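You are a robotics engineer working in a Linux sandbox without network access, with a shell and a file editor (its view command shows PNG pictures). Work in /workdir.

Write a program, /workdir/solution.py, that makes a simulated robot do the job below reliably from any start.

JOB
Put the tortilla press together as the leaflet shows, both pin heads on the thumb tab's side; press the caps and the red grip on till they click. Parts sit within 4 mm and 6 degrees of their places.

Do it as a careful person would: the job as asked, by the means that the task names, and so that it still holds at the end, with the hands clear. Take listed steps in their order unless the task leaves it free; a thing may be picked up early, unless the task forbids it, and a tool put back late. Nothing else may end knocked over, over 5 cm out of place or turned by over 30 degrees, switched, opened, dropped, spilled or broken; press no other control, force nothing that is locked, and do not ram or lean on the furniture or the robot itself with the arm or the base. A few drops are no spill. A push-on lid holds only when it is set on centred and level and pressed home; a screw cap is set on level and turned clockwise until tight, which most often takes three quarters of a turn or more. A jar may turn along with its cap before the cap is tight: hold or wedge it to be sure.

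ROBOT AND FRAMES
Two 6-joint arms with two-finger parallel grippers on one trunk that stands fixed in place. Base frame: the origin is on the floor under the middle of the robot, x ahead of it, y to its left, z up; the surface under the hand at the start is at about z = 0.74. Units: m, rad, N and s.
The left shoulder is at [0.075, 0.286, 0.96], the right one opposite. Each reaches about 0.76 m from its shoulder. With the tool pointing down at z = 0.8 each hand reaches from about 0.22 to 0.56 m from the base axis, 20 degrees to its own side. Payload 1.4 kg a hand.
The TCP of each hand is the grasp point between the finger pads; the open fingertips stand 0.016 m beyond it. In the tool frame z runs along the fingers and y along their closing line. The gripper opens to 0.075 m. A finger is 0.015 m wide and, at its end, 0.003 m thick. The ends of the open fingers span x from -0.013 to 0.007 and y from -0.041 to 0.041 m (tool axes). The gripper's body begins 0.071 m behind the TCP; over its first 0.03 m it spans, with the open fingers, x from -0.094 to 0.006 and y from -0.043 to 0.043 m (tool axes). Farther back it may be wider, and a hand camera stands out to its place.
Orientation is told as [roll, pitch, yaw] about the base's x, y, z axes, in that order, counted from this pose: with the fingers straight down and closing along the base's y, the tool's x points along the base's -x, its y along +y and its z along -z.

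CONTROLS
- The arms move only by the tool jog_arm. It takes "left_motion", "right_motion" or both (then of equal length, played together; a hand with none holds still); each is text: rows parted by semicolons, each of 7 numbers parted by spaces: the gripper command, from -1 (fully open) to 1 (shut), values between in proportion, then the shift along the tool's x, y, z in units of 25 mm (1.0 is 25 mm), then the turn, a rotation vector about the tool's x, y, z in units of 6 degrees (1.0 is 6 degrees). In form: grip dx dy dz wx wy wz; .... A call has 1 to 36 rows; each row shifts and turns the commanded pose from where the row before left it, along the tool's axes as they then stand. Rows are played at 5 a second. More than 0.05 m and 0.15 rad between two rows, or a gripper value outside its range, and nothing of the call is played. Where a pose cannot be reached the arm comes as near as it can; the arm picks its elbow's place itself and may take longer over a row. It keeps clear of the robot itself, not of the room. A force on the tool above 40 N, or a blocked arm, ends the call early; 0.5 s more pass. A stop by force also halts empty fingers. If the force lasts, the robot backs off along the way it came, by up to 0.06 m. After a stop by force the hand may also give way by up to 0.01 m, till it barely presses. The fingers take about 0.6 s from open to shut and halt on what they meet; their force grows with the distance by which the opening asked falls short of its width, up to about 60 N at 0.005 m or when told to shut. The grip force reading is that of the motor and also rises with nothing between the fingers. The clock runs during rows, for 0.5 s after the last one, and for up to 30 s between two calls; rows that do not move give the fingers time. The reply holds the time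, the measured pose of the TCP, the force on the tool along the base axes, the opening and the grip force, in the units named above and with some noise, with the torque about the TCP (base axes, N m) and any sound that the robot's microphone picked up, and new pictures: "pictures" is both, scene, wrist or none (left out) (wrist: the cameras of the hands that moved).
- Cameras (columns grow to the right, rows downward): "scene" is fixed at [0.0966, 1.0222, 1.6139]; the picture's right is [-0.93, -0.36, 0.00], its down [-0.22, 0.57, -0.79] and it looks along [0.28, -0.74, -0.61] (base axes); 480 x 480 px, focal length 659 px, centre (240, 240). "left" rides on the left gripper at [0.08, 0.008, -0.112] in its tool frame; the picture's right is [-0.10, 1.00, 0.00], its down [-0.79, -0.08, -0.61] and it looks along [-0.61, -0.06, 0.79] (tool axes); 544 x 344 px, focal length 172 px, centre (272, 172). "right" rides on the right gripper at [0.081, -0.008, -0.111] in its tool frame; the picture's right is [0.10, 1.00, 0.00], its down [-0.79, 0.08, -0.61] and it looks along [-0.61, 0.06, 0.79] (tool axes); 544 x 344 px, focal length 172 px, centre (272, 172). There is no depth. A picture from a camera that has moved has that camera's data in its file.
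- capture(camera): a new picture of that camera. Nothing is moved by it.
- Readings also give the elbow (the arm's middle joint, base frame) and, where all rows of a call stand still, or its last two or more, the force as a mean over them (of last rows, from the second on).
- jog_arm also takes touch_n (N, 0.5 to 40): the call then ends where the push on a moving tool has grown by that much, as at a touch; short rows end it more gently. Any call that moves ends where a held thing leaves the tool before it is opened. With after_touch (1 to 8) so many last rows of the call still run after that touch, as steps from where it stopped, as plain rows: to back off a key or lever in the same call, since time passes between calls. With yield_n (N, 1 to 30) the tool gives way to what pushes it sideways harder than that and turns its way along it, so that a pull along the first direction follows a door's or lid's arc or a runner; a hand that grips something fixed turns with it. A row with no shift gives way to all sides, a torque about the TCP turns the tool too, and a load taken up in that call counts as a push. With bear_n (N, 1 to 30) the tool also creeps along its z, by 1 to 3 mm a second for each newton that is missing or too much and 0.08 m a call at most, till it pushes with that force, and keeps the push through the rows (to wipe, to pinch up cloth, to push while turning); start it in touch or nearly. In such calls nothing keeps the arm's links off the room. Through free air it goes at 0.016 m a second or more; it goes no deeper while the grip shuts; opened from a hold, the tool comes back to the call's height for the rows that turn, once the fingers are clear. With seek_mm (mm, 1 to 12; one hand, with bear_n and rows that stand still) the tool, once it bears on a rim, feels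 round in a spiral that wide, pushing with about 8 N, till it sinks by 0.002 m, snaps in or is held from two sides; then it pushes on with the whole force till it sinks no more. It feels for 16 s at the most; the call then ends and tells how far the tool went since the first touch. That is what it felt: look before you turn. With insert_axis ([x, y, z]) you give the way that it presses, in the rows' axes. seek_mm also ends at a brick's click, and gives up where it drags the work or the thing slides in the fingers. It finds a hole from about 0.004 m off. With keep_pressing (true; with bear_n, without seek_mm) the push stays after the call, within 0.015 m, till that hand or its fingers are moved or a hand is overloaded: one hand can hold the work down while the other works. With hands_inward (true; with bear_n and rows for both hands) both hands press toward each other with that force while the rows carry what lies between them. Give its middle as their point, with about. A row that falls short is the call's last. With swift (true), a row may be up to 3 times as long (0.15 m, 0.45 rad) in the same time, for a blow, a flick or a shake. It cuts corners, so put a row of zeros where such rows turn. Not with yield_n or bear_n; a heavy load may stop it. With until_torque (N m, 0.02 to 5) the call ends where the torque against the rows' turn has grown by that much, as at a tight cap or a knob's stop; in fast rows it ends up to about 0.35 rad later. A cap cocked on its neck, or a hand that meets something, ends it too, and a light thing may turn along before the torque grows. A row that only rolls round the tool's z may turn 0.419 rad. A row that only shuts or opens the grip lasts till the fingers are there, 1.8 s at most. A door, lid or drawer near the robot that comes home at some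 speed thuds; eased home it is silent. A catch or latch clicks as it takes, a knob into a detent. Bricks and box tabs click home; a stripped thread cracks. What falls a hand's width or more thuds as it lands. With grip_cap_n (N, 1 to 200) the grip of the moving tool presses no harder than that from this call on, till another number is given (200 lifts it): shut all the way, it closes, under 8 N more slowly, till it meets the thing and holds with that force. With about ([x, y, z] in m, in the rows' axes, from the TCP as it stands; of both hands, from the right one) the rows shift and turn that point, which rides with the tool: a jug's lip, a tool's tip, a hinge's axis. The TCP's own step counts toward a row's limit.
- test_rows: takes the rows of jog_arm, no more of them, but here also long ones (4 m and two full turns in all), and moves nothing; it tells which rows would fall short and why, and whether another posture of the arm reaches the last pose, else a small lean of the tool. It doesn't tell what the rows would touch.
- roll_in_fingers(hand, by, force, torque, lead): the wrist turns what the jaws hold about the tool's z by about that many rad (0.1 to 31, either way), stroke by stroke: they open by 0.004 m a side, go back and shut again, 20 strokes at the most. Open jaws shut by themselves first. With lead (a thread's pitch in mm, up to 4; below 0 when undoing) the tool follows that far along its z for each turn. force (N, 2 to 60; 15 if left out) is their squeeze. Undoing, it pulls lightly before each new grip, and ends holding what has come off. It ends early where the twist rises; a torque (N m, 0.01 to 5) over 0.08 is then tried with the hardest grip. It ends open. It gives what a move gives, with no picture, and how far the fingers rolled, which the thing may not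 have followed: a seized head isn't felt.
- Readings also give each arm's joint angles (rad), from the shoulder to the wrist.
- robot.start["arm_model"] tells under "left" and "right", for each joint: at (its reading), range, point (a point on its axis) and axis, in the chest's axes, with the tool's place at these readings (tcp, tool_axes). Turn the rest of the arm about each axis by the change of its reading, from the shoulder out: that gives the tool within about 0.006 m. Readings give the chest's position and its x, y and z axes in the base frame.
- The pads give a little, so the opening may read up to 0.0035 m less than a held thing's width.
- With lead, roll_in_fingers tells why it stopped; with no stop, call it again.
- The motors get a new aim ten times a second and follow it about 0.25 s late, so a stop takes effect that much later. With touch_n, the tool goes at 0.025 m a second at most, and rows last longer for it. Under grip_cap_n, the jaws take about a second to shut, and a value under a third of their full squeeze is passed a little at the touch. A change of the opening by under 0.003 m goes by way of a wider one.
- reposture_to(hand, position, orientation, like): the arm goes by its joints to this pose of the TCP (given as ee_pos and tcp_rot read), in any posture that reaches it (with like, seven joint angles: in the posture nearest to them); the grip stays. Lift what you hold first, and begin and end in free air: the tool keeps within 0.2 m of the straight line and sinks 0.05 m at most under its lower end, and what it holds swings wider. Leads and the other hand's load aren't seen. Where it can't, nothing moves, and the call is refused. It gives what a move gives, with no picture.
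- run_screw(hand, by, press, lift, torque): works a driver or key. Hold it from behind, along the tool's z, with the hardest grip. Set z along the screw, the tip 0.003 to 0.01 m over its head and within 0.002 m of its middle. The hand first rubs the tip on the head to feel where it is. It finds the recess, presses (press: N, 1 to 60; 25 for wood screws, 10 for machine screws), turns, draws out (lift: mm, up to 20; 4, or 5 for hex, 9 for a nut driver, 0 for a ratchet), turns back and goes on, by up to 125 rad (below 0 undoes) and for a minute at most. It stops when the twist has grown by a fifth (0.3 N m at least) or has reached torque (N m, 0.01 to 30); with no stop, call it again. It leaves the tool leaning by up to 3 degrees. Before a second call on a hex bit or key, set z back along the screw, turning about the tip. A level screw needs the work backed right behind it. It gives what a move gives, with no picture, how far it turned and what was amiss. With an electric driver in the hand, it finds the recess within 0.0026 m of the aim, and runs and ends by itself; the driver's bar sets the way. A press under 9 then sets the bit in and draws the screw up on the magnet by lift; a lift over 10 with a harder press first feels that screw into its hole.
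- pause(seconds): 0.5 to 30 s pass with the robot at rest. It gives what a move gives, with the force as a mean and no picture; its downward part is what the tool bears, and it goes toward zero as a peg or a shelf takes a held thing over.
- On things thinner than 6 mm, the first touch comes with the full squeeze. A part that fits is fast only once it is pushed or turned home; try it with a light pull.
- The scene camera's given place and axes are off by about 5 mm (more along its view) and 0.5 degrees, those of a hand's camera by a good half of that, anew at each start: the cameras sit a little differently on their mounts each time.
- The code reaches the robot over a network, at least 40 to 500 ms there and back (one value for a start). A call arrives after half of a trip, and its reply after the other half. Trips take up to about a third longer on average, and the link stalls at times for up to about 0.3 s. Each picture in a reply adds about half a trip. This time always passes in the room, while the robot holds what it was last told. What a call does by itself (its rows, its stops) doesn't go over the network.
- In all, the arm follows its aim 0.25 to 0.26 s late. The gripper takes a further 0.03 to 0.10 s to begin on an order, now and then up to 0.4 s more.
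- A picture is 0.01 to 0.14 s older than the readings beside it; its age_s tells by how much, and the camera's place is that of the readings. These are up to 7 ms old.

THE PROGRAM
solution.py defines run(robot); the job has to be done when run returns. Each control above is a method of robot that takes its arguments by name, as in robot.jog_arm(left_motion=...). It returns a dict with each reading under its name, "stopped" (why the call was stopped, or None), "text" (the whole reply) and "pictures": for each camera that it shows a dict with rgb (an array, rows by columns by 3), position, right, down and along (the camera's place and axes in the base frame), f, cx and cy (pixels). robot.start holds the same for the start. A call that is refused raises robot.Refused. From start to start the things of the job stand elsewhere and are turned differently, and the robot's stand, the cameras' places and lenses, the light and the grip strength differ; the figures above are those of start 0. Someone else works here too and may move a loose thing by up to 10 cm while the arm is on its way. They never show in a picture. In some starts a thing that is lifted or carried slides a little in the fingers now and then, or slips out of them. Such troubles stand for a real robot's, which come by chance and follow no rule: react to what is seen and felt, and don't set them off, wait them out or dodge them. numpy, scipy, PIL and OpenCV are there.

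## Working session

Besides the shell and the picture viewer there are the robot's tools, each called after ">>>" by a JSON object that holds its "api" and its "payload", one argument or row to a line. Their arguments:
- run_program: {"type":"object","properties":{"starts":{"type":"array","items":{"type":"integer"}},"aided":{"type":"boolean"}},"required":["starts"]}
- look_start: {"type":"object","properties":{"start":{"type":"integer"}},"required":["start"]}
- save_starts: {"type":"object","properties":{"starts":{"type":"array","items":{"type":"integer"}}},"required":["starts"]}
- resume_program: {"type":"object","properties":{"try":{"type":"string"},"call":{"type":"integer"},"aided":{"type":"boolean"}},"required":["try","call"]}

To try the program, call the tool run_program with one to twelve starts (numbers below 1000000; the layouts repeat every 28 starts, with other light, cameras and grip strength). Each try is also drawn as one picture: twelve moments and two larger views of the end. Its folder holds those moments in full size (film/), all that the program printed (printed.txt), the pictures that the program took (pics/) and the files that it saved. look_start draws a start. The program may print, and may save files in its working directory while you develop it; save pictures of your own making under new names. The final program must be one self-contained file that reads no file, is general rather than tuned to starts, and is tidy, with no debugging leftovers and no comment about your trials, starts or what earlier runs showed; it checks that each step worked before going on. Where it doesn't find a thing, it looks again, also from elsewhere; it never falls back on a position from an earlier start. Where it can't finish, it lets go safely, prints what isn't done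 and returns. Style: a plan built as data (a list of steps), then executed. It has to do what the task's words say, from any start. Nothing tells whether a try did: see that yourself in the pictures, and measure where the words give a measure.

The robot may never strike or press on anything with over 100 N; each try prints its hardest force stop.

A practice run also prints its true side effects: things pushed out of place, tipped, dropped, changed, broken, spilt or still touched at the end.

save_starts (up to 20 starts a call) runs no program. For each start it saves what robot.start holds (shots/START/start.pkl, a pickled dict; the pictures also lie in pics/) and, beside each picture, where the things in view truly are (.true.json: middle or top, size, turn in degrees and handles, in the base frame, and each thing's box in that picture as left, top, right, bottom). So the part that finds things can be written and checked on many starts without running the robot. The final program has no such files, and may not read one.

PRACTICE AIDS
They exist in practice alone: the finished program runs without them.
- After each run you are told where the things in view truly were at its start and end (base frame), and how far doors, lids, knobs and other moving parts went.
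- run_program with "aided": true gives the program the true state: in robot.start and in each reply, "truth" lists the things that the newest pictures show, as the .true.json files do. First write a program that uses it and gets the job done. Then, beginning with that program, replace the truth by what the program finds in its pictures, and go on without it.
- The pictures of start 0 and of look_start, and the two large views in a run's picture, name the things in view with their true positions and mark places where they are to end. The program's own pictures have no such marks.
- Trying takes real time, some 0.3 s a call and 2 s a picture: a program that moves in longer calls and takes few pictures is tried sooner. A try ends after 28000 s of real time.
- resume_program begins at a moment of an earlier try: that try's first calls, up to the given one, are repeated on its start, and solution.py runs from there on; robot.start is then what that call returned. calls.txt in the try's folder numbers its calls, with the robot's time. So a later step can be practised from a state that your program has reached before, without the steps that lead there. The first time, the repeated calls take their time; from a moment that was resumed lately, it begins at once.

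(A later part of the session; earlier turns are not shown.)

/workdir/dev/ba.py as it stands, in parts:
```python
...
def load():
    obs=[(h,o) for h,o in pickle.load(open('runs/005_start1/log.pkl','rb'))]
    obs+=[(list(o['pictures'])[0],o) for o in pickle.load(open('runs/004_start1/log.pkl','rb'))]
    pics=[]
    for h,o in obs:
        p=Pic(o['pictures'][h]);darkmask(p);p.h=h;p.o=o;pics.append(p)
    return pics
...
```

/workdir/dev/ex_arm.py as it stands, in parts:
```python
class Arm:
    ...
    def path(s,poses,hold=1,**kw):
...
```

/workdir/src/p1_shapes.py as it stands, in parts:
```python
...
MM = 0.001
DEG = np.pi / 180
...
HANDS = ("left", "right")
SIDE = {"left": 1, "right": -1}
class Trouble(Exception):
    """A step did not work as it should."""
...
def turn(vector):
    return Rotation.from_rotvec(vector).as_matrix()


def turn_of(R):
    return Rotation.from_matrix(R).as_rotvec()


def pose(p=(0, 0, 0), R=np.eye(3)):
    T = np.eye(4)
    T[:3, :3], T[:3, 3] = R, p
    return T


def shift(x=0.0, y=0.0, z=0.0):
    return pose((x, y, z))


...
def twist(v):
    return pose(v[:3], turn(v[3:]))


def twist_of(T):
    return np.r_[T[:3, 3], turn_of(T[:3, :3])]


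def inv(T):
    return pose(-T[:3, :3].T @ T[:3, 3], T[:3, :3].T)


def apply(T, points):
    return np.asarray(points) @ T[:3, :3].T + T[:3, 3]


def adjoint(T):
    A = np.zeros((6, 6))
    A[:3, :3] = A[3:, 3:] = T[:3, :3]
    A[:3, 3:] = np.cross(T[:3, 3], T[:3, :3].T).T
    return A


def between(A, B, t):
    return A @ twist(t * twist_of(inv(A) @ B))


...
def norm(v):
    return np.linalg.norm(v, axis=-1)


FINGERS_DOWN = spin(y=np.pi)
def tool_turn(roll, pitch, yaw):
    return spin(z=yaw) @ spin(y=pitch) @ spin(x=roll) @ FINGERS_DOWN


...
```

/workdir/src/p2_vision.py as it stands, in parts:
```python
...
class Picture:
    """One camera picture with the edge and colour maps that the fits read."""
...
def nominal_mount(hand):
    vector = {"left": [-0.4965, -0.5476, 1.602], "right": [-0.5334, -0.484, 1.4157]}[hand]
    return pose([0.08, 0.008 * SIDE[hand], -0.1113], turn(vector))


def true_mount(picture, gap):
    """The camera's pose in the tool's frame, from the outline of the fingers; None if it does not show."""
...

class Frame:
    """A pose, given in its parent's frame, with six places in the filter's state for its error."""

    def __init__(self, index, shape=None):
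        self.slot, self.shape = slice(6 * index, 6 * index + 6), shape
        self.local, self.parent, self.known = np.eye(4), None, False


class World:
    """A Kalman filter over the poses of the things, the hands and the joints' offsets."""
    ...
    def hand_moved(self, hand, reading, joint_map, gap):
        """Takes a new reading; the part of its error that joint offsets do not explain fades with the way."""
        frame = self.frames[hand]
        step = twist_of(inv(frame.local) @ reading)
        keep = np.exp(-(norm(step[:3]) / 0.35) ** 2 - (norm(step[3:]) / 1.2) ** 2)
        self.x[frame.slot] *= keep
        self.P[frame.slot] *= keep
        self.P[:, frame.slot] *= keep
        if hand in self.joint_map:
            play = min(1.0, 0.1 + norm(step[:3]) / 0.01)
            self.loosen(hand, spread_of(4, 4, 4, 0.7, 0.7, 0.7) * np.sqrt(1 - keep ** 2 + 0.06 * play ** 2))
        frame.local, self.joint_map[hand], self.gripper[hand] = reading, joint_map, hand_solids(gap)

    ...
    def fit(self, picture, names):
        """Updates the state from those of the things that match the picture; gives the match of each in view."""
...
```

View /workdir/start0/pics/000_scene.png

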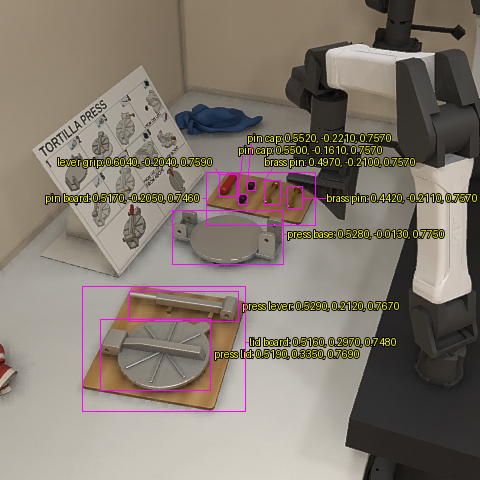

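```bash
cd /workdir && ls runs/005_start1 runs/005_start1/pics | head -120; cat dev/viewlist.py; cat dev/mont.py; python3 -c "
import pickle
s=pickle.load(open('shots/0/start.pkl','rb'))
print(s.keys())
print(s['arm_model'])
"
```

```text
runs/005_start1:
calls.txt
film
film.png
log.pkl
pics
printed.txt
solution.py

runs/005_start1/pics:
000_left.json
000_left.png
000_right.json
000_right.png
000_scene.json
000_scene.png
001_right.json
001_right.png
003_right.json
003_right.png
005_right.json
005_right.png
007_right.json
007_right.png
009_right.json
009_right.png
011_right.json
011_right.png
013_right.json
013_right.png
014_right.json
014_right.png
016_right.json
016_right.png
018_right.json
018_right.png
020_right.json
020_right.png
022_right.json
022_right.png
024_right.json
024_right.png
028_left.json
028_left.png
030_left.json
030_left.png
032_left.json
032_left.png
034_left.json
034_left.png
036_left.json
036_left.png
039_left.json
039_left.png
040_left.json
040_left.png
042_left.json
042_left.png
043_left.json
043_left.png
045_left.json
045_left.png
046_left.json
046_left.png
048_left.json
048_left.png
049_left.json
049_left.png
VIEWS=[('right', [0.332, 0.018, 0.83], [36.0, -49.0, 92.0]), ('right', [0.449, -0.052, 0.85], [-15.0, -54.0, -1.0]), ('right', [0.328, 0.015, 0.79], [12.0, 10.0, 145.0]), ('right', [0.649, -0.003, 0.856], [-38.0, -56.0, 82.0]), ('right', [0.662, 0.03, 0.839], [59.0, -7.0, -30.0]), ('right', [0.532, -0.08, 0.845], [-28.0, -68.0, 97.0]), ('right', [0.538, -0.154, 0.802], [6.0, -54.0, 91.0]), ('right', [0.689, -0.196, 0.804], [-17.0, -54.0, 59.0]), ('right', [0.615, -0.229, 0.821], [-37.0, -41.0, 8.0]), ('right', [0.534, -0.259, 0.83], [35.0, 9.0, -77.0]), ('right', [0.512, -0.239, 0.818], [-43.0, -64.0, 14.0]), ('right', [0.632, -0.161, 0.824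], [42.0, -36.0, -71.0]), ('right', [0.701, -0.201, 0.796], [37.0, -42.0, -66.0]), ('left', [0.327, 0.009, 0.784], [6.0, -28.0, -130.0]), ('left', [0.632, 0.014, 0.866], [53.0, -43.0, -103.0]), ('left', [0.671, 0.06, 0.828], [-49.0, 7.0, 72.0]), ('left', [0.503, 0.243, 0.821], [25.0, -63.0, 6.0]), ('left', [0.497, 0.251, 0.829], [-56.0, -53.0, 108.0]), ('left', [0.358, 0.173, 0.799], [-23.0, 7.0, -125.0]), ('left', [0.675, 0.153, 0.825], [51.0, -10.0, -64.0]), ('left', [0.599, 0.206, 0.848], [-42.0, -48.0, 102.0]), ('left', [0.668, 0.303, 0.842], [59.0, -51.0, -109.0]), ('left', [0.604, 0.321, 0.841], [46.0, -57.0, -95.0]), ('left', [0.554, 0.415, 0.842], [-36.0, 10.0, 122.0]), ('left', [0.681, 0.288, 0.843], [51.0, -4.0, -65.0]), ('left', [0.526, 0.261, 0.829], [-51.0, -53.0, 25.0])]
import sys
from PIL import Image, ImageDraw
def mont(files,out='/tmp/a.png',scale=2,cols=2,crop=None):
    ims=[]
    for f in files:
        im=Image.open(f).convert('RGB') if isinstance(f,str) else Image.fromarray(f)
        if crop: im=im.crop(crop)
        im=im.resize((int(im.width*scale),int(im.height*scale)),Image.BICUBIC)
        if isinstance(f,str): ImageDraw.Draw(im).text((3,3),f.split('/')[-1],fill=(255,255,0))
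        ims.append(im)
    w=max(i.width for i in ims);h=max(i.height for i in ims);cols=min(cols,len(ims))
    W=Image.new('RGB',(w*cols,h*((len(ims)+cols-1)//cols)))
    for i,im in enumerate(ims): W.paste(im,(w*(i%cols),h*(i//cols)))
    W.save(out)
if __name__=='__main__':
    a=sys.argv[1:]; crop=None
    if a[0].startswith('crop='): crop=tuple(map(int,a.pop(0)[5:].split(',')))
    mont(a[2:],scale=float(a[0]),cols=int(a[1]),crop=crop)
dict_keys(['stopped', 'text', 'time_s', 'left_ee_pos', 'left_tcp_rot', 'left_ft_force', 'left_torque', 'left_finger_gap', 'left_grasp_force', 'left_joint angles', 'left_elbow', 'right_ee_pos', 'right_tcp_rot', 'right_ft_force', 'right_torque', 'right_finger_gap', 'right_grasp_force', 'right_joint angles', 'right_elbow', 'chest position', 'chest axes', 'pictures', 'arm_model'])
{'left': {'at': [0.75538, 0.25674, 0.0, 1.57429, 1.298, 1.55998, 0.74595], 'range': [[-2.58309, 3.01942], [-1.53589, 2.05949], [0.0, 0.0], [0.03491, 3.05433], [-1.53589, 1.53589], [0.03491, 3.10669], [-2.05949, 2.05949]], 'point': [[0.06, 0.3, -0.0409], [0.0745, 0.2863, 0.0], [0.0745, 0.2863, 0.0], [0.1234, 0.2403, 0.2553], [0.307, 0.0674, 0.2503], [0.3364, 0.0397, 0.1768], [0.3077, 0.0662, 0.141]], 'axis': [[0.0, 0.0, -1.0], [0.6856, 0.728, 0.0], [0.0, 0.0, 0.0], [0.6856, 0.728, 0.0], [0.6856, 0.728, 0.0], [0.728, -0.6855, 0.0125], [-0.0016, 0.0165, 0.9999]], 'slides': [False, False, False, False, False, False, False], 'tcp': [0.2639, 0.0645, 0.0099], 'tool_axes': [[-1.0, 0.0095, -0.0018], [0.0096, 0.9998, -0.0164], [0.0016, -0.0165, -0.9999]]}, 'right': {'at': [-0.65345, 0.10105, 0.0, 1.77692, 1.27549, 1.57464, -0.6449], 'range': [[-2.58309, 3.01942], [-1.53589, 2.05949], [0.0, 0.0], [0.03491, 3.05433], [-1.53589, 1.53589], [0.03491, 3.10669], [-2.05949, 2.05949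]], 'point': [[0.06, -0.3, -0.0409], [0.0759, -0.3121, 0.0], [0.0759, -0.3121, 0.0], [0.0971, -0.3283, 0.2627], [0.2969, -0.4814, 0.2458], [0.3275, -0.5048, 0.1713], [0.2957, -0.4807, 0.1365]], 'axis': [[0.0, 0.0, 1.0], [0.608, 0.794, 0.0], [0.0, 0.0, 0.0], [0.608, 0.794, 0.0], [0.608, 0.794, 0.0], [-0.7939, 0.6079, 0.0119], [-0.0118, 0.0041, -0.9999]], 'slides': [False, False, False, False, False, False, False], 'tcp': [0.2502, -0.4798, 0.006], 'tool_axes': [[-0.9999, 0.0086, 0.0119], [0.0086, 1.0, 0.004], [-0.0118, 0.0041, -0.9999]]}}
```

```bash
cd /workdir && P=runs/005_start1/pics; python3 dev/mont.py crop=120,0,424,190 2 3 $P/001_right.png $P/003_right.png $P/011_right.png $P/013_right.png $P/016_right.png $P/018_right.png $P/020_right.png $P/022_right.png $P/024_right.png; ls runs/004_start1/pics pics
```

```text
pics:

runs/004_start1/pics:
000_left.json
000_left.png
000_right.json
000_right.png
000_scene.json
000_scene.png
001_left.json
001_left.png
002_left.json
002_left.png
003_left.json
003_left.png
005_left.json
005_left.png
006_left.json
006_left.png
007_left.json
007_left.png
008_left.json
008_left.png
010_left.json
010_left.png
011_left.json
011_left.png
012_left.json
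012_left.png
014_right.json
014_right.png
015_right.json
015_right.png
016_right.json
016_right.png
018_right.json
018_right.png
```

View /tmp/a.png

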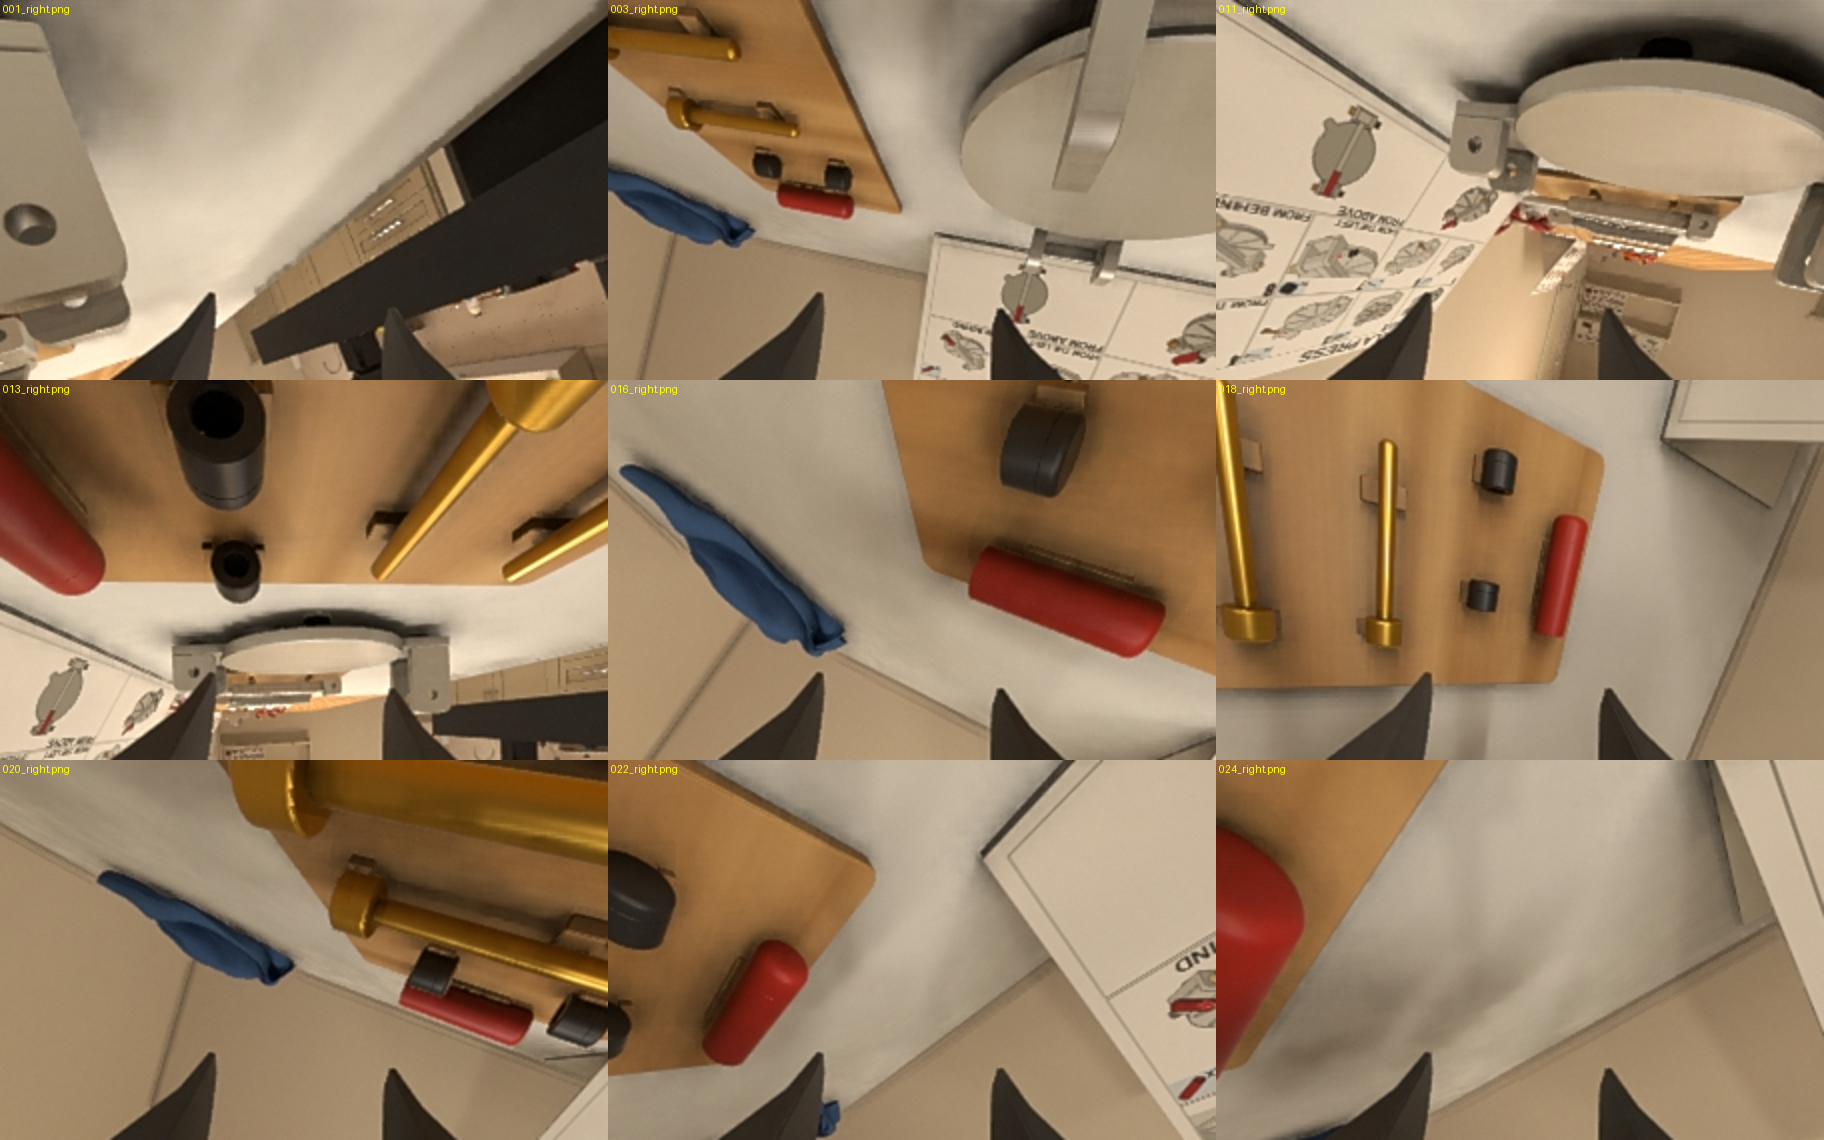

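```bash
cd /workdir && cat dev/ex3.py dev/an3.py; ls runs/00[6-9]_start1; for r in 006 007 008 009; do echo == $r; tail -n 22 runs/${r}_start1/solution.py | cut -c1-200; done; head -c 1500 runs/009_start1/calls.txt
```

```text
def run(robot):
    a=Arm(robot,'right');K=Kin(robot.start,'right');log=[];rng=np.random.default_rng(0)
    a.goj([0.48,-0.08,0.86],rpyd(0,-30,85),hold=3)
    p0,R=a.cp.copy(),a.cR.copy();q,_=K.ik(p0,R);d=np.array([7,20,-9,-10,11,11])*1e-3
    pats={'none':[],'fast':[(-1)**i*x for i,x in enumerate(np.linspace(1.8,.4,10))],'fast2':[(-1)**i*x for i,x in enumerate(np.linspace(1.3,.5,8))],'slow':[(-1)**(i//2)*x for i,x in enumerate(np.linspace(1.4,.4,14))]}
    for name,pat in pats.items():
        for i in range(10):
            p=p0+rng.uniform(-.004,.004,3);q,_=K.ik(p,R,q)
            o=a.path([K.fk(q+d*x) for x in [0]+pat+[0]],hold=1);log.append((name,q.copy(),a.p-p,lg(a.R@R.T),o))
    pickle.dump(log,open('log.pkl','wb'))
import pickle,numpy as np,sys,glob
sys.path.insert(0,'dev');from lib0 import *
np.set_printoptions(linewidth=200,suppress=True,precision=2)
L=pickle.load(open(sorted(glob.glob('runs/*'))[-1]+'/log.pkl','rb'));K=Kin(pickle.load(open('shots/1/start.pkl','rb')),'right');print(L[0][1])
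for n in dict.fromkeys(x[0] for x in L):
    l=[x for x in L if x[0]==n];E=np.array([x[2] for x in l])*1000;A=np.degrees([x[3] for x in l]);Q=np.array([np.array(x[4]['right_joint angles'])[K.idx]-x[1] for x in l])*1000
    print(n,'pos',E.mean(0),E.std(0),'ang',A.mean(0),A.std(0),'q',Q.mean(0),Q.std(0),'F',np.mean([x[4]['right_ft_force'] for x in l],0),np.std([x[4]['right_ft_force'] for x in l],0))
L=[(x[1],x[4]) for x in L]
lag=[];tau=[]
for c,o in L:
    q=np.array(o['right_joint angles'])[K.idx];a,R,P,A=K.fk(q,True);J=np.r_[np.cross(A,a-P).T,A.T];lag.append(c-q);tau.append(-J.T@np.r_[o['right_ft_force'],o['right_torque']])
lag=np.array(lag);tau=np.array(tau)
for j in range(6): b=np.polyfit(lag[:,j],tau[:,j],1);print(j,b,np.corrcoef(lag[:,j],tau[:,j])[0,1].round(2),end=' | ')
runs/006_start1:
calls.txt
film
film.png
log.pkl
pics
printed.txt
solution.py

runs/007_start1:
calls.txt
film
film.png
log.pkl
pics
printed.txt
solution.py

runs/008_start1:
calls.txt
film
film.png
pics
printed.txt
solution.py

runs/009_start1:
calls.txt
film
film.png
log.pkl
pics
printed.txt
solution.py
== 006

        return o
    def goj(s,p,R,lift=0.09,**kw):
        K=Kin(s.r.start,s.h);q0,_=K.ik(s.cp,s.cR,np.array(s.o[s.h+'_joint angles'])[K.idx]);q1,e=K.ik(np.array(p),R)
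        n=8
        while True:
            Q=[q0+(q1-q0)*t+np.array([0,-lift*4,lift*1.0,0,0,0])*np.sin(np.pi*t)**0.7 for t in np.linspace(0,1-1e-9,n+1)]
            P=[K.fk(q) for q in Q]
            if all(np.linalg.norm(a[0]-b[0])<0.045 and np.linalg.norm(lg(a[1].T@b[1]))<0.13 for a,b in zip(P,P[1:])): break
            n+=2
        return s.path(P[1:],**kw)
def run(robot):
    a=Arm(robot,'right');K=Kin(robot.start,'right');log=[]
    a.goj([0.55,-0.08,0.86],rpyd(0,-25,70),hold=3)
    q,_=K.ik(a.cp,a.cR)
    def step(q,hold=1):
        o=a.path([K.fk(q)],hold=hold);log.append((q.copy(),K.ik(a.p,a.R,q)[0],o))
    step(q)
    for sg in [1]*10+[-1]*16+[1]*8:
        q=q+sg*0.003*np.array([1,1,1,2,2,2]);step(q)
    for i in range(3): step(q,5)
    pickle.dump(log,open('log.pkl','wb'))
== 007
        s.cp,s.cR=p,R;s.upd(o)

        return o
    def goj(s,p,R,lift=0.09,**kw):
        K=Kin(s.r.start,s.h);q0,_=K.ik(s.cp,s.cR,np.array(s.o[s.h+'_joint angles'])[K.idx]);q1,e=K.ik(np.array(p),R)
        n=8
        while True:
            Q=[q0+(q1-q0)*t+np.array([0,-lift*4,lift*1.0,0,0,0])*np.sin(np.pi*t)**0.7 for t in np.linspace(0,1-1e-9,n+1)]
            P=[K.fk(q) for q in Q]
            if all(np.linalg.norm(a[0]-b[0])<0.045 and np.linalg.norm(lg(a[1].T@b[1]))<0.13 for a,b in zip(P,P[1:])): break
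            n+=2
        return s.path(P[1:],**kw)
def run(robot):
    a=Arm(robot,'right');K=Kin(robot.start,'right');log=[];rng=np.random.default_rng(0)
    a.goj([0.50,-0.08,0.86],rpyd(25,0,85),hold=3)
    p0,R=a.cp.copy(),a.cR.copy();q,_=K.ik(p0,R);d=np.array([7,20,9,10,11,11])*1e-3
    pats={'none':[],'fast':[(-1)**i*x for i,x in enumerate(np.linspace(1.8,.4,10))],'fast2':[(-1)**i*x for i,x in enumerate(np.linspace(1.3,.5,8))],'slow':[(-1)**(i//2)*x for i,x in enumerate(np.linsp
    for name,pat in pats.items():
        for i in range(10):
            p=p0+rng.uniform(-.004,.004,3);q,_=K.ik(p,R,q)
            o=a.path([K.fk(q+d*x) for x in [0]+pat+[0]],hold=1);log.append((name,q.copy(),a.p-p,lg(a.R@R.T),o))
    pickle.dump(log,open('log.pkl','wb'))
== 008
        s.cp,s.cR=p,R;s.upd(o)

        return o
    def goj(s,p,R,lift=0.09,**kw):
        K=Kin(s.r.start,s.h);q0,_=K.ik(s.cp,s.cR,np.array(s.o[s.h+'_joint angles'])[K.idx]);q1,e=K.ik(np.array(p),R)
        n=8
        while True:
            Q=[q0+(q1-q0)*t+np.array([0,-lift*4,lift*1.0,0,0,0])*np.sin(np.pi*t)**0.7 for t in np.linspace(0,1-1e-9,n+1)]
            P=[K.fk(q) for q in Q]
            if all(np.linalg.norm(a[0]-b[0])<0.045 and np.linalg.norm(lg(a[1].T@b[1]))<0.13 for a,b in zip(P,P[1:])): break
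            n+=2
        return s.path(P[1:],**kw)
def run(robot):
    a=Arm(robot,'right');K=Kin(robot.start,'right');log=[];rng=np.random.default_rng(0)
    a.goj([0.48,-0.08,0.86],rpyd(0,-30,85),hold=3)
    p0,R=a.cp.copy(),a.cR.copy();q,_=K.ik(p0,R);d=np.array([7,20,9,10,11,11])*1e-3
    pats={'none':[],'fast':[(-1)**i*x for i,x in enumerate(np.linspace(1.8,.4,10))],'fast2':[(-1)**i*x for i,x in enumerate(np.linspace(1.3,.5,8))],'slow':[(-1)**(i//2)*x for i,x in enumerate(np.linsp
    for name,pat in pats.items():
        for i in range(10):
            p=p0+rng.uniform(-.004,.004,3);q,_=K.ik(p,R,q)
            o=a.path([K.fk(q+d*x) for x in [0]+pat+[0]],hold=1);log.append((name,q.copy(),a.p-p,lg(a.R@R.T),o))
    pickle.dump(log,open('log.pkl','wb'))
== 009
        s.cp,s.cR=p,R;s.upd(o)

        return o
    def goj(s,p,R,lift=0.09,**kw):
        K=Kin(s.r.start,s.h);q0,_=K.ik(s.cp,s.cR,np.array(s.o[s.h+'_joint angles'])[K.idx]);q1,e=K.ik(np.array(p),R)
        n=8
        while True:
            Q=[q0+(q1-q0)*t+np.array([0,-lift*4,lift*1.0,0,0,0])*np.sin(np.pi*t)**0.7 for t in np.linspace(0,1-1e-9,n+1)]
            P=[K.fk(q) for q in Q]
            if all(np.linalg.norm(a[0]-b[0])<0.045 and np.linalg.norm(lg(a[1].T@b[1]))<0.13 for a,b in zip(P,P[1:])): break
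            n+=2
        return s.path(P[1:],**kw)
def run(robot):
    a=Arm(robot,'right');K=Kin(robot.start,'right');log=[];rng=np.random.default_rng(0)
    a.goj([0.48,-0.08,0.86],rpyd(0,-30,85),hold=3)
    p0,R=a.cp.copy(),a.cR.copy();q,_=K.ik(p0,R);d=np.array([7,20,-9,-10,11,11])*1e-3
    pats={'none':[],'fast':[(-1)**i*x for i,x in enumerate(np.linspace(1.8,.4,10))],'fast2':[(-1)**i*x for i,x in enumerate(np.linspace(1.3,.5,8))],'slow':[(-1)**(i//2)*x for i,x in enumerate(np.linsp
    for name,pat in pats.items():
        for i in range(10):
            p=p0+rng.uniform(-.004,.004,3);q,_=K.ik(p,R,q)
            o=a.path([K.fk(q+d*x) for x in [0]+pat+[0]],hold=1);log.append((name,q.copy(),a.p-p,lg(a.R@R.T),o))
    pickle.dump(log,open('log.pkl','wb'))
1 6.0 s jog_arm
2 7.4 s jog_arm
3 8.7 s jog_arm
4 10.1 s jog_arm
5 11.3 s jog_arm
6 12.7 s jog_arm
7 14.0 s jog_arm
8 15.3 s jog_arm
9 16.8 s jog_arm
10 18.1 s jog_arm
11 19.4 s jog_arm
12 22.8 s jog_arm
13 26.1 s jog_arm
14 29.4 s jog_arm
15 32.8 s jog_arm
16 36.1 s jog_arm
17 39.5 s jog_arm
18 42.8 s jog_arm
19 46.1 s jog_arm
20 49.4 s jog_arm
21 52.8 s jog_arm
22 55.7 s jog_arm
23 58.6 s jog_arm
24 61.6 s jog_arm
25 64.5 s jog_arm
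26 67.5 s jog_arm
27 70.4 s jog_arm
28 73.4 s jog_arm
29 76.3 s jog_arm
30 79.2 s jog_arm
31 82.2 s jog_arm
32 86.3 s jog_arm
33 90.5 s jog_arm
34 94.6 s jog_arm
35 98.7 s jog_arm
36 102.9 s jog_arm
37 107.0 s jog_arm
38 111.2 s jog_arm
39 115.3 s jog_arm
40 119.5 s jog_arm
41 123.6 s jog_arm
```

```bash
cd /workdir && python3 - <<'E'
import pickle,numpy as np,sys
sys.path.insert(0,'dev');from lib0 import *
np.set_printoptions(linewidth=200,suppress=True,precision=1)
L=pickle.load(open('runs/006_start1/log.pkl','rb'))
q0=L[0][0]
for c,m,o in L: print((c-q0)*1000,(m-q0)*1000,(c-m)*1000, o['right_ft_force'])
print(L[3][2]['text'])
E
```

```text
[0. 0. 0. 0. 0. 0.] [ -5.5 -22.2  33.1   1.7   6.8  10. ] [  5.5  22.2 -33.1  -1.7  -6.8 -10. ] [-7.5, -2.5, -0.9]
[3. 3. 3. 6. 6. 6.] [ -3.8 -17.7  14.3   7.4   9.3  11.4] [  6.8  20.7 -11.3  -1.4  -3.3  -5.4] [-5.4, -2.6, 0.3]
[ 6.  6.  6. 12. 12. 12.] [ -1.5 -13.6   8.    9.5   8.1   9.9] [ 7.5 19.6 -2.   2.5  3.9  2.1] [-4.8, -1.7, -0.1]
[ 9.  9.  9. 18. 18. 18.] [  2.8 -14.4  11.    6.3  11.9  13.2] [ 6.2 23.4 -2.  11.7  6.1  4.8] [-0.2, -0.6, 0.4]
[12. 12. 12. 24. 24. 24.] [ 5.3 -6.6 11.9 20.4 16.8 16.1] [ 6.7 18.6  0.1  3.6  7.2  7.9] [-7.2, -2.7, -1.0]
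[15. 15. 15. 30. 30. 30.] [ 7.4 -6.3 14.3 21.1 19.1 20.7] [ 7.6 21.3  0.7  8.9 10.9  9.3] [-2.9, -1.4, 0.0]
[18. 18. 18. 36. 36. 36.] [11.8 -4.8 22.2 24.4 26.3 26. ] [ 6.2 22.8 -4.2 11.6  9.7 10. ] [3.0, 0.3, 1.4]
[21. 21. 21. 42. 42. 42.] [13.4  4.7 23.1 42.4 32.  29.5] [ 7.6 16.3 -2.1 -0.4 10.  12.5] [-8.5, -4.1, -0.1]
[24. 24. 24. 48. 48. 48.] [15.5  4.4 24.  43.6 35.7 33. ] [ 8.5 19.6  0.   4.4 12.3 15. ] [-5.1, -2.9, -0.4]
[27. 27. 27. 54. 54. 54.] [19.2  6.5 20.5 48.  42.5 37.8] [ 7.8 20.5  6.5  6.  11.5 16.2] [-1.9, -1.7, 1.5]
[30. 30. 30. 60. 60. 60.] [21.6  5.6 22.4 50.3 49.  44.2] [ 8.4 24.4  7.6  9.7 11.  15.8] [-0.7, -1.2, 1.2]
[27. 27. 27. 54. 54. 54.] [21.4  4.7 36.8 48.7 48.1 45.8] [ 5.6 22.3 -9.8  5.3  5.9  8.2] [-0.3, -0.7, 1.1]
[24. 24. 24. 48. 48. 48.] [20.4  5.  29.  47.9 46.6 45.8] [ 3.6 19.  -5.   0.1  1.4  2.2] [-8.7, -3.2, -0.8]
[21. 21. 21. 42. 42. 42.] [19.6  5.9 26.3 42.4 47.  45. ] [ 1.4 15.1 -5.3 -0.4 -5.  -3. ] [2.0, 1.3, 0.2]
[18. 18. 18. 36. 36. 36.] [17.5  5.2 27.5 40.3 45.9 43.4] [ 0.5 12.8 -9.5 -4.3 -9.9 -7.4] [-7.7, -3.8, -0.9]
[15. 15. 15. 30. 30. 30.] [16.6  4.8 18.  39.1 42.8 43.3] [ -1.6  10.2  -3.   -9.1 -12.8 -13.3] [-7.2, -2.4, -0.9]
[12. 12. 12. 24. 24. 24.] [14.6  5.3 16.4 31.2 36.5 33.3] [ -2.6   6.7  -4.4  -7.2 -12.5  -9.3] [0.2, 0.7, 0.3]
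[ 9.  9.  9. 18. 18. 18.] [13.1  6.7 12.8 21.  24.7 25.7] [-4.1  2.3 -3.8 -3.  -6.7 -7.7] [2.4, 2.5, 1.8]
[ 6.  6.  6. 12. 12. 12.] [10.4  5.2 15.2 18.1 19.8 20.9] [-4.4  0.8 -9.2 -6.1 -7.8 -8.9] [1.2, 0.5, -0.4]
[3. 3. 3. 6. 6. 6.] [ 9.   4.  14.8 15.4 18.4 17.1] [ -6.   -1.  -11.8  -9.4 -12.4 -11.1] [-5.2, -1.4, -1.0]
[0. 0. 0. 0. 0. 0.] [ 6.7  4.3 12.   3.8 12.3 14.4] [ -6.7  -4.3 -12.   -3.8 -12.3 -14.4] [-0.3, 1.5, 0.5]
[-3. -3. -3. -6. -6. -6.] [ 3.2  3.   9.5 -6.3  5.9  9. ] [ -6.2  -6.  -12.5   0.3 -11.9 -15. ] [-1.6, -0.4, -0.9]
[ -6.  -6.  -6. -12. -12. -12.] [ 1.4  1.5  5.6 -9.5  2.7  1.8] [ -7.4  -7.5 -11.6  -2.5 -14.7 -13.8] [-3.8, -1.0, -1.8]
[ -9.  -9.  -9. -18. -18. -18.] [-3.8  1.2  3.5 -8.7 -8.4 -9.6] [ -5.2 -10.2 -12.5  -9.3  -9.6  -8.4] [-3.1, -0.2, -1.5]
[-12. -12. -12. -24. -24. -24.] [ -6.8   2.4   0.5 -10.5 -14.9 -14.8] [ -5.2 -14.4 -12.5 -13.5  -9.1  -9.2] [-2.6, -0.9, -1.0]
[-15. -15. -15. -30. -30. -30.] [ -8.3   1.7  -0.2 -22.1 -15.8 -16.2] [ -6.7 -16.7 -14.8  -7.9 -14.2 -13.8] [1.2, 1.4, -1.6]
[-18. -18. -18. -36. -36. -36.] [-11.2  -1.3  -0.9 -25.9 -23.  -26.8] [ -6.8 -16.7 -17.1 -10.1 -13.   -9.2] [-1.2, -0.3, -2.4]
[-15. -15. -15. -30. -30. -30.] [-12.1   1.8  -8.2 -29.8 -25.7 -26.6] [ -2.9 -16.8  -6.8  -0.2  -4.3  -3.4] [6.0, 3.2, 0.6]
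[-12. -12. -12. -24. -24. -24.] [-10.8   2.2  -7.3 -25.4 -25.1 -27.4] [ -1.2 -14.2  -4.7   1.4   1.1   3.4] [-4.2, -1.4, -1.7]
[ -9.  -9.  -9. -18. -18. -18.] [-10.2   0.7  -3.5 -28.6 -25.6 -24.8] [ 1.2 -9.7 -5.5 10.6  7.6  6.8] [6.8, 3.2, 0.3]
[ -6.  -6.  -6. -12. -12. -12.] [ -9.3   0.5  -2.3 -15.9 -25.3 -26.1] [ 3.3 -6.5 -3.7  3.9 13.3 14.1] [-5.5, -1.6, -1.7]
[-3. -3. -3. -6. -6. -6.] [ -7.3   1.   -3.8 -14.2 -20.3 -18.3] [ 4.3 -4.   0.8  8.2 14.3 12.3] [-0.6, 0.0, -0.8]
[0. 0. 0. 0. 0. 0.] [ -5.5   2.8  -7.4 -11.5 -11.2  -7.1] [ 5.5 -2.8  7.4 11.5 11.2  7.1] [3.3, 0.8, 0.4]
[3. 3. 3. 6. 6. 6.] [-5.1  3.4 -6.1 -4.8 -8.  -5.1] [ 8.1 -0.4  9.1 10.8 14.  11.1] [2.9, 0.3, 0.3]
[ 6.  6.  6. 12. 12. 12.] [-2.1  2.5  4.4 -1.5 -0.4  0.7] [ 8.1  3.5  1.6 13.5 12.4 11.3] [-0.3, -0.6, -0.1]
[ 6.  6.  6. 12. 12. 12.] [-1.4  3.1  3.4 -0.1  1.6  2. ] [ 7.4  2.9  2.6 12.1 10.4 10. ] [-1.0, -1.2, -0.6]
[ 6.  6.  6. 12. 12. 12.] [-1.1  2.6  4.2 -0.6  1.6  2.2] [ 7.1  3.4  1.8 12.6 10.4  9.8] [-0.7, -0.2, 1.2]
[ 6.  6.  6. 12. 12. 12.] [-1.   2.8  4.1 -0.1  1.1  0.4] [ 7.   3.2  1.9 12.1 10.9 11.6] [-0.5, -0.2, -0.5]
time_s: 11.7
left_ee_pos: [0.2711, 0.4482, 0.9976]
left_tcp_rot: [0.01, 0.009, 0.007]
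left_ft_force: [-0.5, 0.2, -0.9]
left_torque: [-0.02, 0.01, -0.02]
left_finger_gap: 0.0751
left_grasp_force: 0.1
left_joint angles: [-0.52, 0.091, 0.0, 1.662, 1.391, 1.585, -0.513]
left_elbow: [0.0977, 0.322, 1.2248]
right_ee_pos: [0.5471, -0.0813, 0.8637]
right_tcp_rot: [0.0, -0.426, 1.209]
right_ft_force: [-0.2, -0.6, 0.4]
right_torque: [0.03, 0.01, 0.03]
right_finger_gap: 0.075
right_grasp_force: 0.1
right_joint angles: [0.382, 0.986, 0.0, 0.829, 1.028, 1.26, -0.782]
right_elbow: [0.2836, -0.2105, 1.1055]
right joints allow a turn about the tool's z of: [2.967, -1.222]
chest position: [-0.0, -0.0, 0.9598]
chest axes: [[1.0, 0.0, 0.0], [0.0, 1.0, 0.0], [0.0, 0.0, 1.0]]
```

```bash
cd /workdir && cat > src/p3_arm.py <<'E'


# ---------------------------------------------------------------- arms

class Arm:
    """One arm: its kinematics, its newest readings and the joint angles that it was last told."""

    JOINTS = [0, 1, 3, 4, 5, 6]
    PLAY = np.array([6.5, 17, 9, 8, 10, 10]) * 0.001  # how far friction holds each joint behind its aim

    def __init__(self, start, hand):
        model, chest = start["arm_model"][hand], np.array(start["chest position"])
        self.zero, limits, points, axes = (np.array(model[key])[self.JOINTS] for key in ("at", "range", "point", "axis"))
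        self.hand, self.points, self.axes = hand, points + chest, axes / norm(axes)[:, None]
        self.low, self.high = limits[:, 0] + [0.1, 0.1, 0.35, 0.06, 0.1, 0.06], limits[:, 1] - 0.06
        self.tool = pose(model["tcp"] + chest, Rotation.from_matrix(np.transpose(model["tool_axes"])).as_matrix())
        self.read(start)
        self.aim, self.sag, self.grip = self.q.copy(), np.zeros(6), -1.0

    def read(self, reply):
        value = {key[len(self.hand) + 1:]: reply[key] for key in reply if key.startswith(self.hand + "_")}
        self.reading = shift(*value["ee_pos"]) @ tool_turn(*value["tcp_rot"])
        self.q, self.gap = np.array(value["joint angles"])[self.JOINTS], value["finger_gap"]
        self.force = np.array(value["ft_force"])

    def forward(self, q):
        """The tool's pose, and its twist (in its own axes) for a turn of each joint."""
        T, screws = np.eye(4), []
        for point, axis, R in zip(self.points, self.axes, turn(self.axes * (q - self.zero)[:, None])):
            direction = T[:3, :3] @ axis
            screws.append(np.r_[np.cross(apply(T, point), direction), direction])
            T = T @ pose(point - R @ point, R)
        T = T @ self.tool
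        return T, adjoint(inv(T)) @ np.transpose(screws)

    def inverse(self, goal, q=None):
        """The joint angles for a pose, or None where it is out of reach."""
        q, weight = self.zero if q is None else q, np.array([1, 1, 1, 0.2, 0.2, 0.2])
        for _ in range(40):
            T, J = self.forward(q)
            error, J = twist_of(inv(T) @ goal) * weight, J * weight[:, None]
            if norm(error) < 0.02 * MM:
                return q
            step = J.T @ np.linalg.solve(J @ J.T + 2e-5 * np.eye(6), error)
            q = np.clip(q + step * min(1, 0.4 / np.abs(step).max()), self.low, self.high)
        return None

    def aims_along(self, path):
        """Aims that make the joints follow a path in spite of their friction, and each joint's last lead."""
        lead, aims = ((self.aim - self.q - self.sag) / self.PLAY).clip(-1, 1), []
        self.sag = self.aim - self.q - lead * self.PLAY
        for before, q in zip([self.q, *path], path):
            lead = (lead + (q - before) / 0.0015).clip(-1, 1)
            aims.append(q + self.sag + lead * self.PLAY)
        return aims

    def rows(self, aims):
        poses = [self.forward(q)[0] for q in (self.aim, *aims)]
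        steps = [twist_of(inv(a) @ b) / np.repeat([25 * MM, 6 * DEG], 3) for a, b in zip(poses, poses[1:])]
        return ";".join(" ".join("%.4f" % v for v in (self.grip, *step)) for step in steps)


class Rig:
    """The robot and what it knows: moves to true poses, grips and looks."""

    def __init__(self, robot, things):
        self.robot, self.world = robot, World(things)
        self.arms = {hand: Arm(robot.start, hand) for hand in HANDS}
        self.take(robot.start)
        self.mounts = {hand: [] for hand in HANDS}
        for hand in HANDS:
            self.calibrate(Picture(hand, robot.start["pictures"][hand]))

    def take(self, reply):
        for hand, arm in self.arms.items():
            arm.read(reply)
            self.world.hand_moved(hand, arm.reading, arm.forward(arm.q)[1], arm.gap)
        return reply

    def calibrate(self, picture):
        mount = true_mount(picture, self.arms[picture.camera].gap)
        if mount is not None:
            nominal = nominal_mount(picture.camera)
            self.mounts[picture.camera].append(twist_of(inv(nominal) @ mount))
            self.world.mount[picture.camera] = nominal @ twist(np.median(self.mounts[picture.camera], 0))

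    def picture(self, camera):
        picture = Picture(camera, self.take(self.robot.capture(camera=camera))["pictures"][camera])
        if camera == "scene":
            self.world.frames["scene"].local = picture.given_pose
        return picture

    def look(self, camera, names):
        return self.world.fit(self.picture(camera), names)

    def joints_for(self, hand, goal, q=None):
        """The joint angles at which the hand is expected to be truly at a pose, or None."""
        arm, world = self.arms[hand], self.world
        offsets = world.x[world.frames[hand + " joints"].slot]
        here = arm.forward(arm.q + offsets)[0]
        rest = twist_of(inv(here) @ world.pose(hand)) * fading(here, goal)
        q = arm.inverse(goal @ inv(twist(rest)), q if q is None else q + offsets)
        return q if q is None else q - offsets

    def travel(self, hand, goal):
        """A long move by the joints, from free air to free air."""
        arm, q = self.arms[hand], self.joints_for(hand, goal)
        if q is None:
            raise Trouble(f"the {hand} hand does not reach there")
        T = arm.forward(q)[0]
        orientation = Rotation.from_matrix((T @ inv(FINGERS_DOWN))[:3, :3]).as_euler("xyz")
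        self.take(self.robot.reposture_to(hand=hand, position=T[:3, 3].tolist(), orientation=orientation.tolist(),
                                          like=np.insert(q, 2, 0).tolist()))
        arm.aim, arm.sag = q, np.zeros(6)

    def play(self, hand, aims, **options):
        arm = self.arms[hand]
        for k in range(0, len(aims), 36):
            reply = self.take(self.robot.jog_arm(**{hand + "_motion": arm.rows(aims[k:k + 36])}, pictures="none", **options))
            arm.aim = aims[k:k + 36][-1]
            if reply["stopped"] or "bear_n" in options:
                arm.aim = arm.q + arm.sag
                break
        return reply

    def glide(self, hand, *goals, step=15 * MM, **options):
        """Straight moves through true poses."""
        arm, here, path = self.arms[hand], self.world.pose(hand), []
        for goal in goals:
            way = twist_of(inv(here) @ goal)
            count = int(np.ceil(max(norm(way[:3]) / step, norm(way[3:]) / min(0.08, 6 * step), 1e-9)))
            for k in range(count):
                path.append(self.joints_for(hand, between(here, goal, (k + 1) / count), path[-1] if path else arm.q))
                if path[-1] is None:
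                    raise Trouble(f"the {hand} hand does not reach there")
            here = goal
        return self.play(hand, arm.aims_along(path + path[-1:]), **options)

    def open_to(self, hand, gap, **options):
        """Sets the fingers' opening; zero shuts them."""
        arm = self.arms[hand]
        arm.grip = 1 - 2 * gap / 0.075
        return self.play(hand, [arm.aim] * 3, **options)
E
python3 - <<'E'
import re
s=open('/workdir/src/p2_vision.py').read()
s=s.replace('''        step = twist_of(inv(frame.local) @ reading)
        keep = np.exp(-(norm(step[:3]) / 0.35) ** 2 - (norm(step[3:]) / 1.2) ** 2)
''','''        step, keep = twist_of(inv(frame.local) @ reading), fading(frame.local, reading)
''')
s=s.replace('''class Frame:
''','''def fading(A, B):
    """The share of a hand's own pose error that stays the same from one pose to another."""
    way = twist_of(inv(A) @ B)
    return np.exp(-(norm(way[:3]) / 0.35) ** 2 - (norm(way[3:]) / 1.2) ** 2)


class Frame:
''')
s=s.replace('''            play = min(1.0, 0.1 + norm(step[:3]) / 0.01)
''','''            play = min(1.0, norm(step[:3]) / 0.01)
''')
open('/workdir/src/p2_vision.py','w').write(s)
E
cat > dev/build.py <<'E'
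import sys
parts=['src/p1_shapes.py','src/p2_vision.py','src/p3_arm.py']+sys.argv[1:]
open('solution.py','w').write(''.join(open(p).read() for p in parts))
E
cat > dev/e1.py <<'E'

import pickle,os
np.set_printoptions(linewidth=200,suppress=True,precision=1)
TH={'base':'base'}
def tp(x,y,z,r,p,w): return shift(x,y,z)@tool_turn(r*DEG,p*DEG,w*DEG)
def run(robot):
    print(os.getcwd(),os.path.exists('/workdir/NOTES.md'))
    g=Rig(robot,TH);rng=np.random.default_rng(1);log=[]
    for h in HANDS:
        g.travel(h,tp(0.47,0.22*SIDE[h],0.96,0,-15,0));a=g.arms[h];print(h,(a.aim-a.q)*1000)
    for c in ('left','right','scene'):
        r=robot.capture(camera=c)
    print(r['text'])
    g.travel('left',tp(0.3,0.35,0.96,0,0,0))
    h='right';a=g.arms[h]
    for T0 in (tp(0.47,-0.1,0.86,0,-30,90),tp(0.27,-0.1,0.86,0,-30,90)):
      g.travel(h,T0);print((a.aim-a.q)*1000)
      for i in range(8):
        T=shift(*rng.uniform(-.012,.012,3))@T0;line=''
        for k in range(5):
            g.glide(h,T,step=0.005);e=g.world.pose(h)[:3,3]-T[:3,3];w=turn_of(g.world.pose(h)[:3,:3]@T[:3,:3].T)
            line+=' %s %.1f'%(e*1000,norm(w)/DEG)
        print(line,a.sag*1000)
E
python3 dev/build.py dev/e1.py
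```

```text
(no output)
```

>>> {"api": "run_program", "payload": {
  "starts": [0]
}}

```text
start 0: the program ran to its end; ended at 96 s after 88 calls; force stops 0; side effects: none; picture: runs/010_start0/film.png
truly, at the start (base frame, m): press base middle [0.528, -0.013, 0.775], turned -88.0 degrees; press lid middle [0.519, 0.335, 0.769], turned -81.0 degrees; press lever middle [0.529, 0.212, 0.767], turned -81.0 degrees; brass pin middle [0.442, -0.211, 0.757], turned -179.0 degrees; brass pin middle [0.497, -0.21, 0.757], turned -179.0 degrees; lever grip middle [0.604, -0.204, 0.759], turned -179.0 degrees; pin cap middle [0.55, -0.161, 0.757], turned -179.0 degrees; pin cap middle [0.552, -0.221, 0.757], turned -179.0 degrees; lid board middle [0.516, 0.297, 0.748], turned -81.0 degrees; pin board middle [0.517, -0.205, 0.746], turned -89.0 degrees
truly, at the end (base frame, m): press base middle [0.528, -0.013, 0.775], turned -88.0 degrees; press lid middle [0.519, 0.335, 0.769], turned -81.0 degrees; press lever middle [0.529, 0.212, 0.767], turned -81.0 degrees; brass pin middle [0.442, -0.211, 0.757], turned -179.0 degrees; brass pin middle [0.497, -0.21, 0.757], turned -179.0 degrees; lever grip middle [0.604, -0.204, 0.759], turned -179.0 degrees; pin cap middle [0.55, -0.161, 0.757], turned -179.0 degrees; pin cap middle [0.552, -0.221, 0.757], turned -179.0 degrees; pin board middle [0.517, -0.205, 0.746], turned -89.0 degrees; lid board middle [0.516, 0.297, 0.748], turned -81.0 degrees
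/workdir/runs/010_start0 True
left [  8.4  21.7 -26.3 -12.5   2.6 -60.1]
right [ -8.1  14.  -14.1 -10.5  23.1  57.5]
taken
[  -0.2   13.3   10.   -33.7  -45.3 -102.2]
 [6.9 7.6 5.2] 6.5 [3.7 4.3 1.6] 2.4 [ 0.1  1.8 -1.1] 0.3 [-0.9 -1.9 -1. ] 0.5 [-1.5 -0.  -0.4] 0.3 [0.  6.7 0.1 6.  1.9 1. ]
 [-1.4 -2.5 -4.3] 0.9 [-2.   0.5 -2.6] 0.5 [-1.3 -0.7 -2.5] 0.5 [ 0.3  0.2 -0.7] 0.1 [ 0.2  0.5 -0.5] 0.1 [  0.   -4.3 -11.6   2.5  -2.6  -0.9]
 [1.6 1.9 1.3] 0.3 [ 2.4 -0.2  1.2] 0.3 [-3.  -0.1 -0.6] 0.3 [-2.8 -2.2 -1.7] 0.6 [-2.3 -0.9 -0.7] 0.4 [ 0.  -7.5 -4.7 -1.8  5.3  0.6]
 [2.5 2.6 1.5] 0.4 [ 1.1 -1.3 -0. ] 0.2 [-0.5  0.9 -0.3] 0.4 [ 0.8 -1.3 -0.6] 0.3 [-1.7  0.2 -0.7] 0.3 [  0.  -14.4   4.1  -3.9   2.2   0.6]
 [-0.3 -0.9  4.5] 0.5 [-1.1 -0.1  1.5] 0.1 [ 1.4 -0.  -1.3] 0.1 [ 1.1  0.5 -0.3] 0.1 [ 1.1  0.3 -0.1] 0.1 [-0.4  3.7 -8.3 -3.8 -4.8 -2. ]
 [ 1.5  1.1 -3.3] 0.2 [ 0.4 -0.5  0.3] 0.2 [-1.9  1.5 -0.4] 0.2 [ 0.3 -2.  -0.9] 0.2 [-1.8 -0.  -0.6] 0.4 [-2.7 -6.9 -2.   4.8 -1.4 -2. ]
 [0.4 0.1 1.4] 0.2 [0.  0.5 0.9] 0.2 [-1.5 -2.2 -1.3] 0.5 [-2.1  0.1 -1.5] 0.4 [-0.8 -2.4 -1.4] 0.4 [-2.  -9.1  3.4 -6.9 -4.  -2. ]
 [1.1 0.8 1.1] 0.6 [0.6 1.1 3. ] 0.3 [0.4 1.  2.8] 0.3 [ 0.5 -0.8  1.4] 0.1 [1.  1.3 0.5] 0.4 [-2.   6.5 -2.8 -1.3 -2.7 -2. ]
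[  4.8 -22.4  14.7 -50.1  18.1  25.1]
 [ 2.9  0.3 -1.6] 1.3 [5.2 4.4 1.6] 1.6 [-0.2  0.   0.3] 0.5 [ 0.7 -0.6  0.1] 0.2 [-0.1  0.5  0.1] 0.3 [ -0.    0.1 -11.8   7.7   4.1  -3.2]
 [4.8 2.3 3.1] 1.2 [-0.3  0.3  0.6] 0.2 [-0.3 -0.4 -0.1] 0.1 [-0.4 -0.3 -0.1] 0.2 [-1.4  0.2 -0.8] 0.3 [ 0.   0.1  2.3  7.7 -4.5 -3.2]
 [-3.5 -1.3 -1.8] 0.8 [-0.9 -1.5 -0.9] 0.4 [-0.3  0.2 -0.6] 0.1 [ 0.  -0.2 -0.4] 0.0 [0.1 0.9 1.6] 0.4 [-5.8  0.1 -5.  -4.1 -7.1 -3.8]
 [ 0.7  0.4 -1.4] 0.5 [-0.1 -0.1  0.7] 0.4 [-0.1 -0.4  2.1] 0.1 [0.3 0.2 0.2] 0.2 [0.1 0.9 0.6] 0.3 [-1.   0.1 -1.4 -6.2  2.7 -1.8]
 [1.2 0.9 0.7] 0.3 [-0.1  0.4  0.4] 0.4 [ 1.  -0.5 -0. ] 0.4 [-1.1  0.3 -1.9] 0.3 [ 0.5 -0.2  0.4] 0.3 [-0.  -0.1  2.5  4.1  1.4 -2.9]
 [-2.3 -1.5 -2.3] 0.4 [1.9 0.2 2.2] 0.3 [1.5 0.6 2. ] 0.3 [-0.2  0.9  0.3] 0.3 [ 0.1 -1.  -0.3] 0.4 [-0.  -0.1  1.1 -0.8 -4.5 -2.9]
 [-2.4 -1.3 -4.2] 0.3 [ 0.2 -0.8 -1.1] 0.1 [0.8 1.4 2. ] 0.4 [1.3 0.8 2.4] 0.2 [-0.8  0.3  0.8] 0.2 [-1.3 -2.7 -6.6  3.1 -5.7 -2.1]
 [0.2 1.4 0.3] 0.1 [1.5 0.2 0.4] 0.2 [0.7 1.5 1.1] 0.6 [-0.  -1.2 -0.6] 0.0 [-1.5 -0.1 -1. ] 0.2 [-1.3 -2.7  3.6  1.2 -2.7 -2. ]
```

```bash
cd /workdir && ls runs/010_start0/pics; head -5 runs/010_start0/calls.txt; P=runs/010_start0/pics; python3 dev/mont.py 1.5 2 $P/003_left.png $P/004_right.png $P/005_scene.png
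```

```text
000_left.json
000_left.png
000_right.json
000_right.png
000_scene.json
000_scene.png
003_left.json
003_left.png
004_right.json
004_right.png
005_scene.json
005_scene.png
1 1.2 s reposture_to
2 2.6 s reposture_to
3 2.7 s capture
4 2.8 s capture
5 2.9 s capture
```

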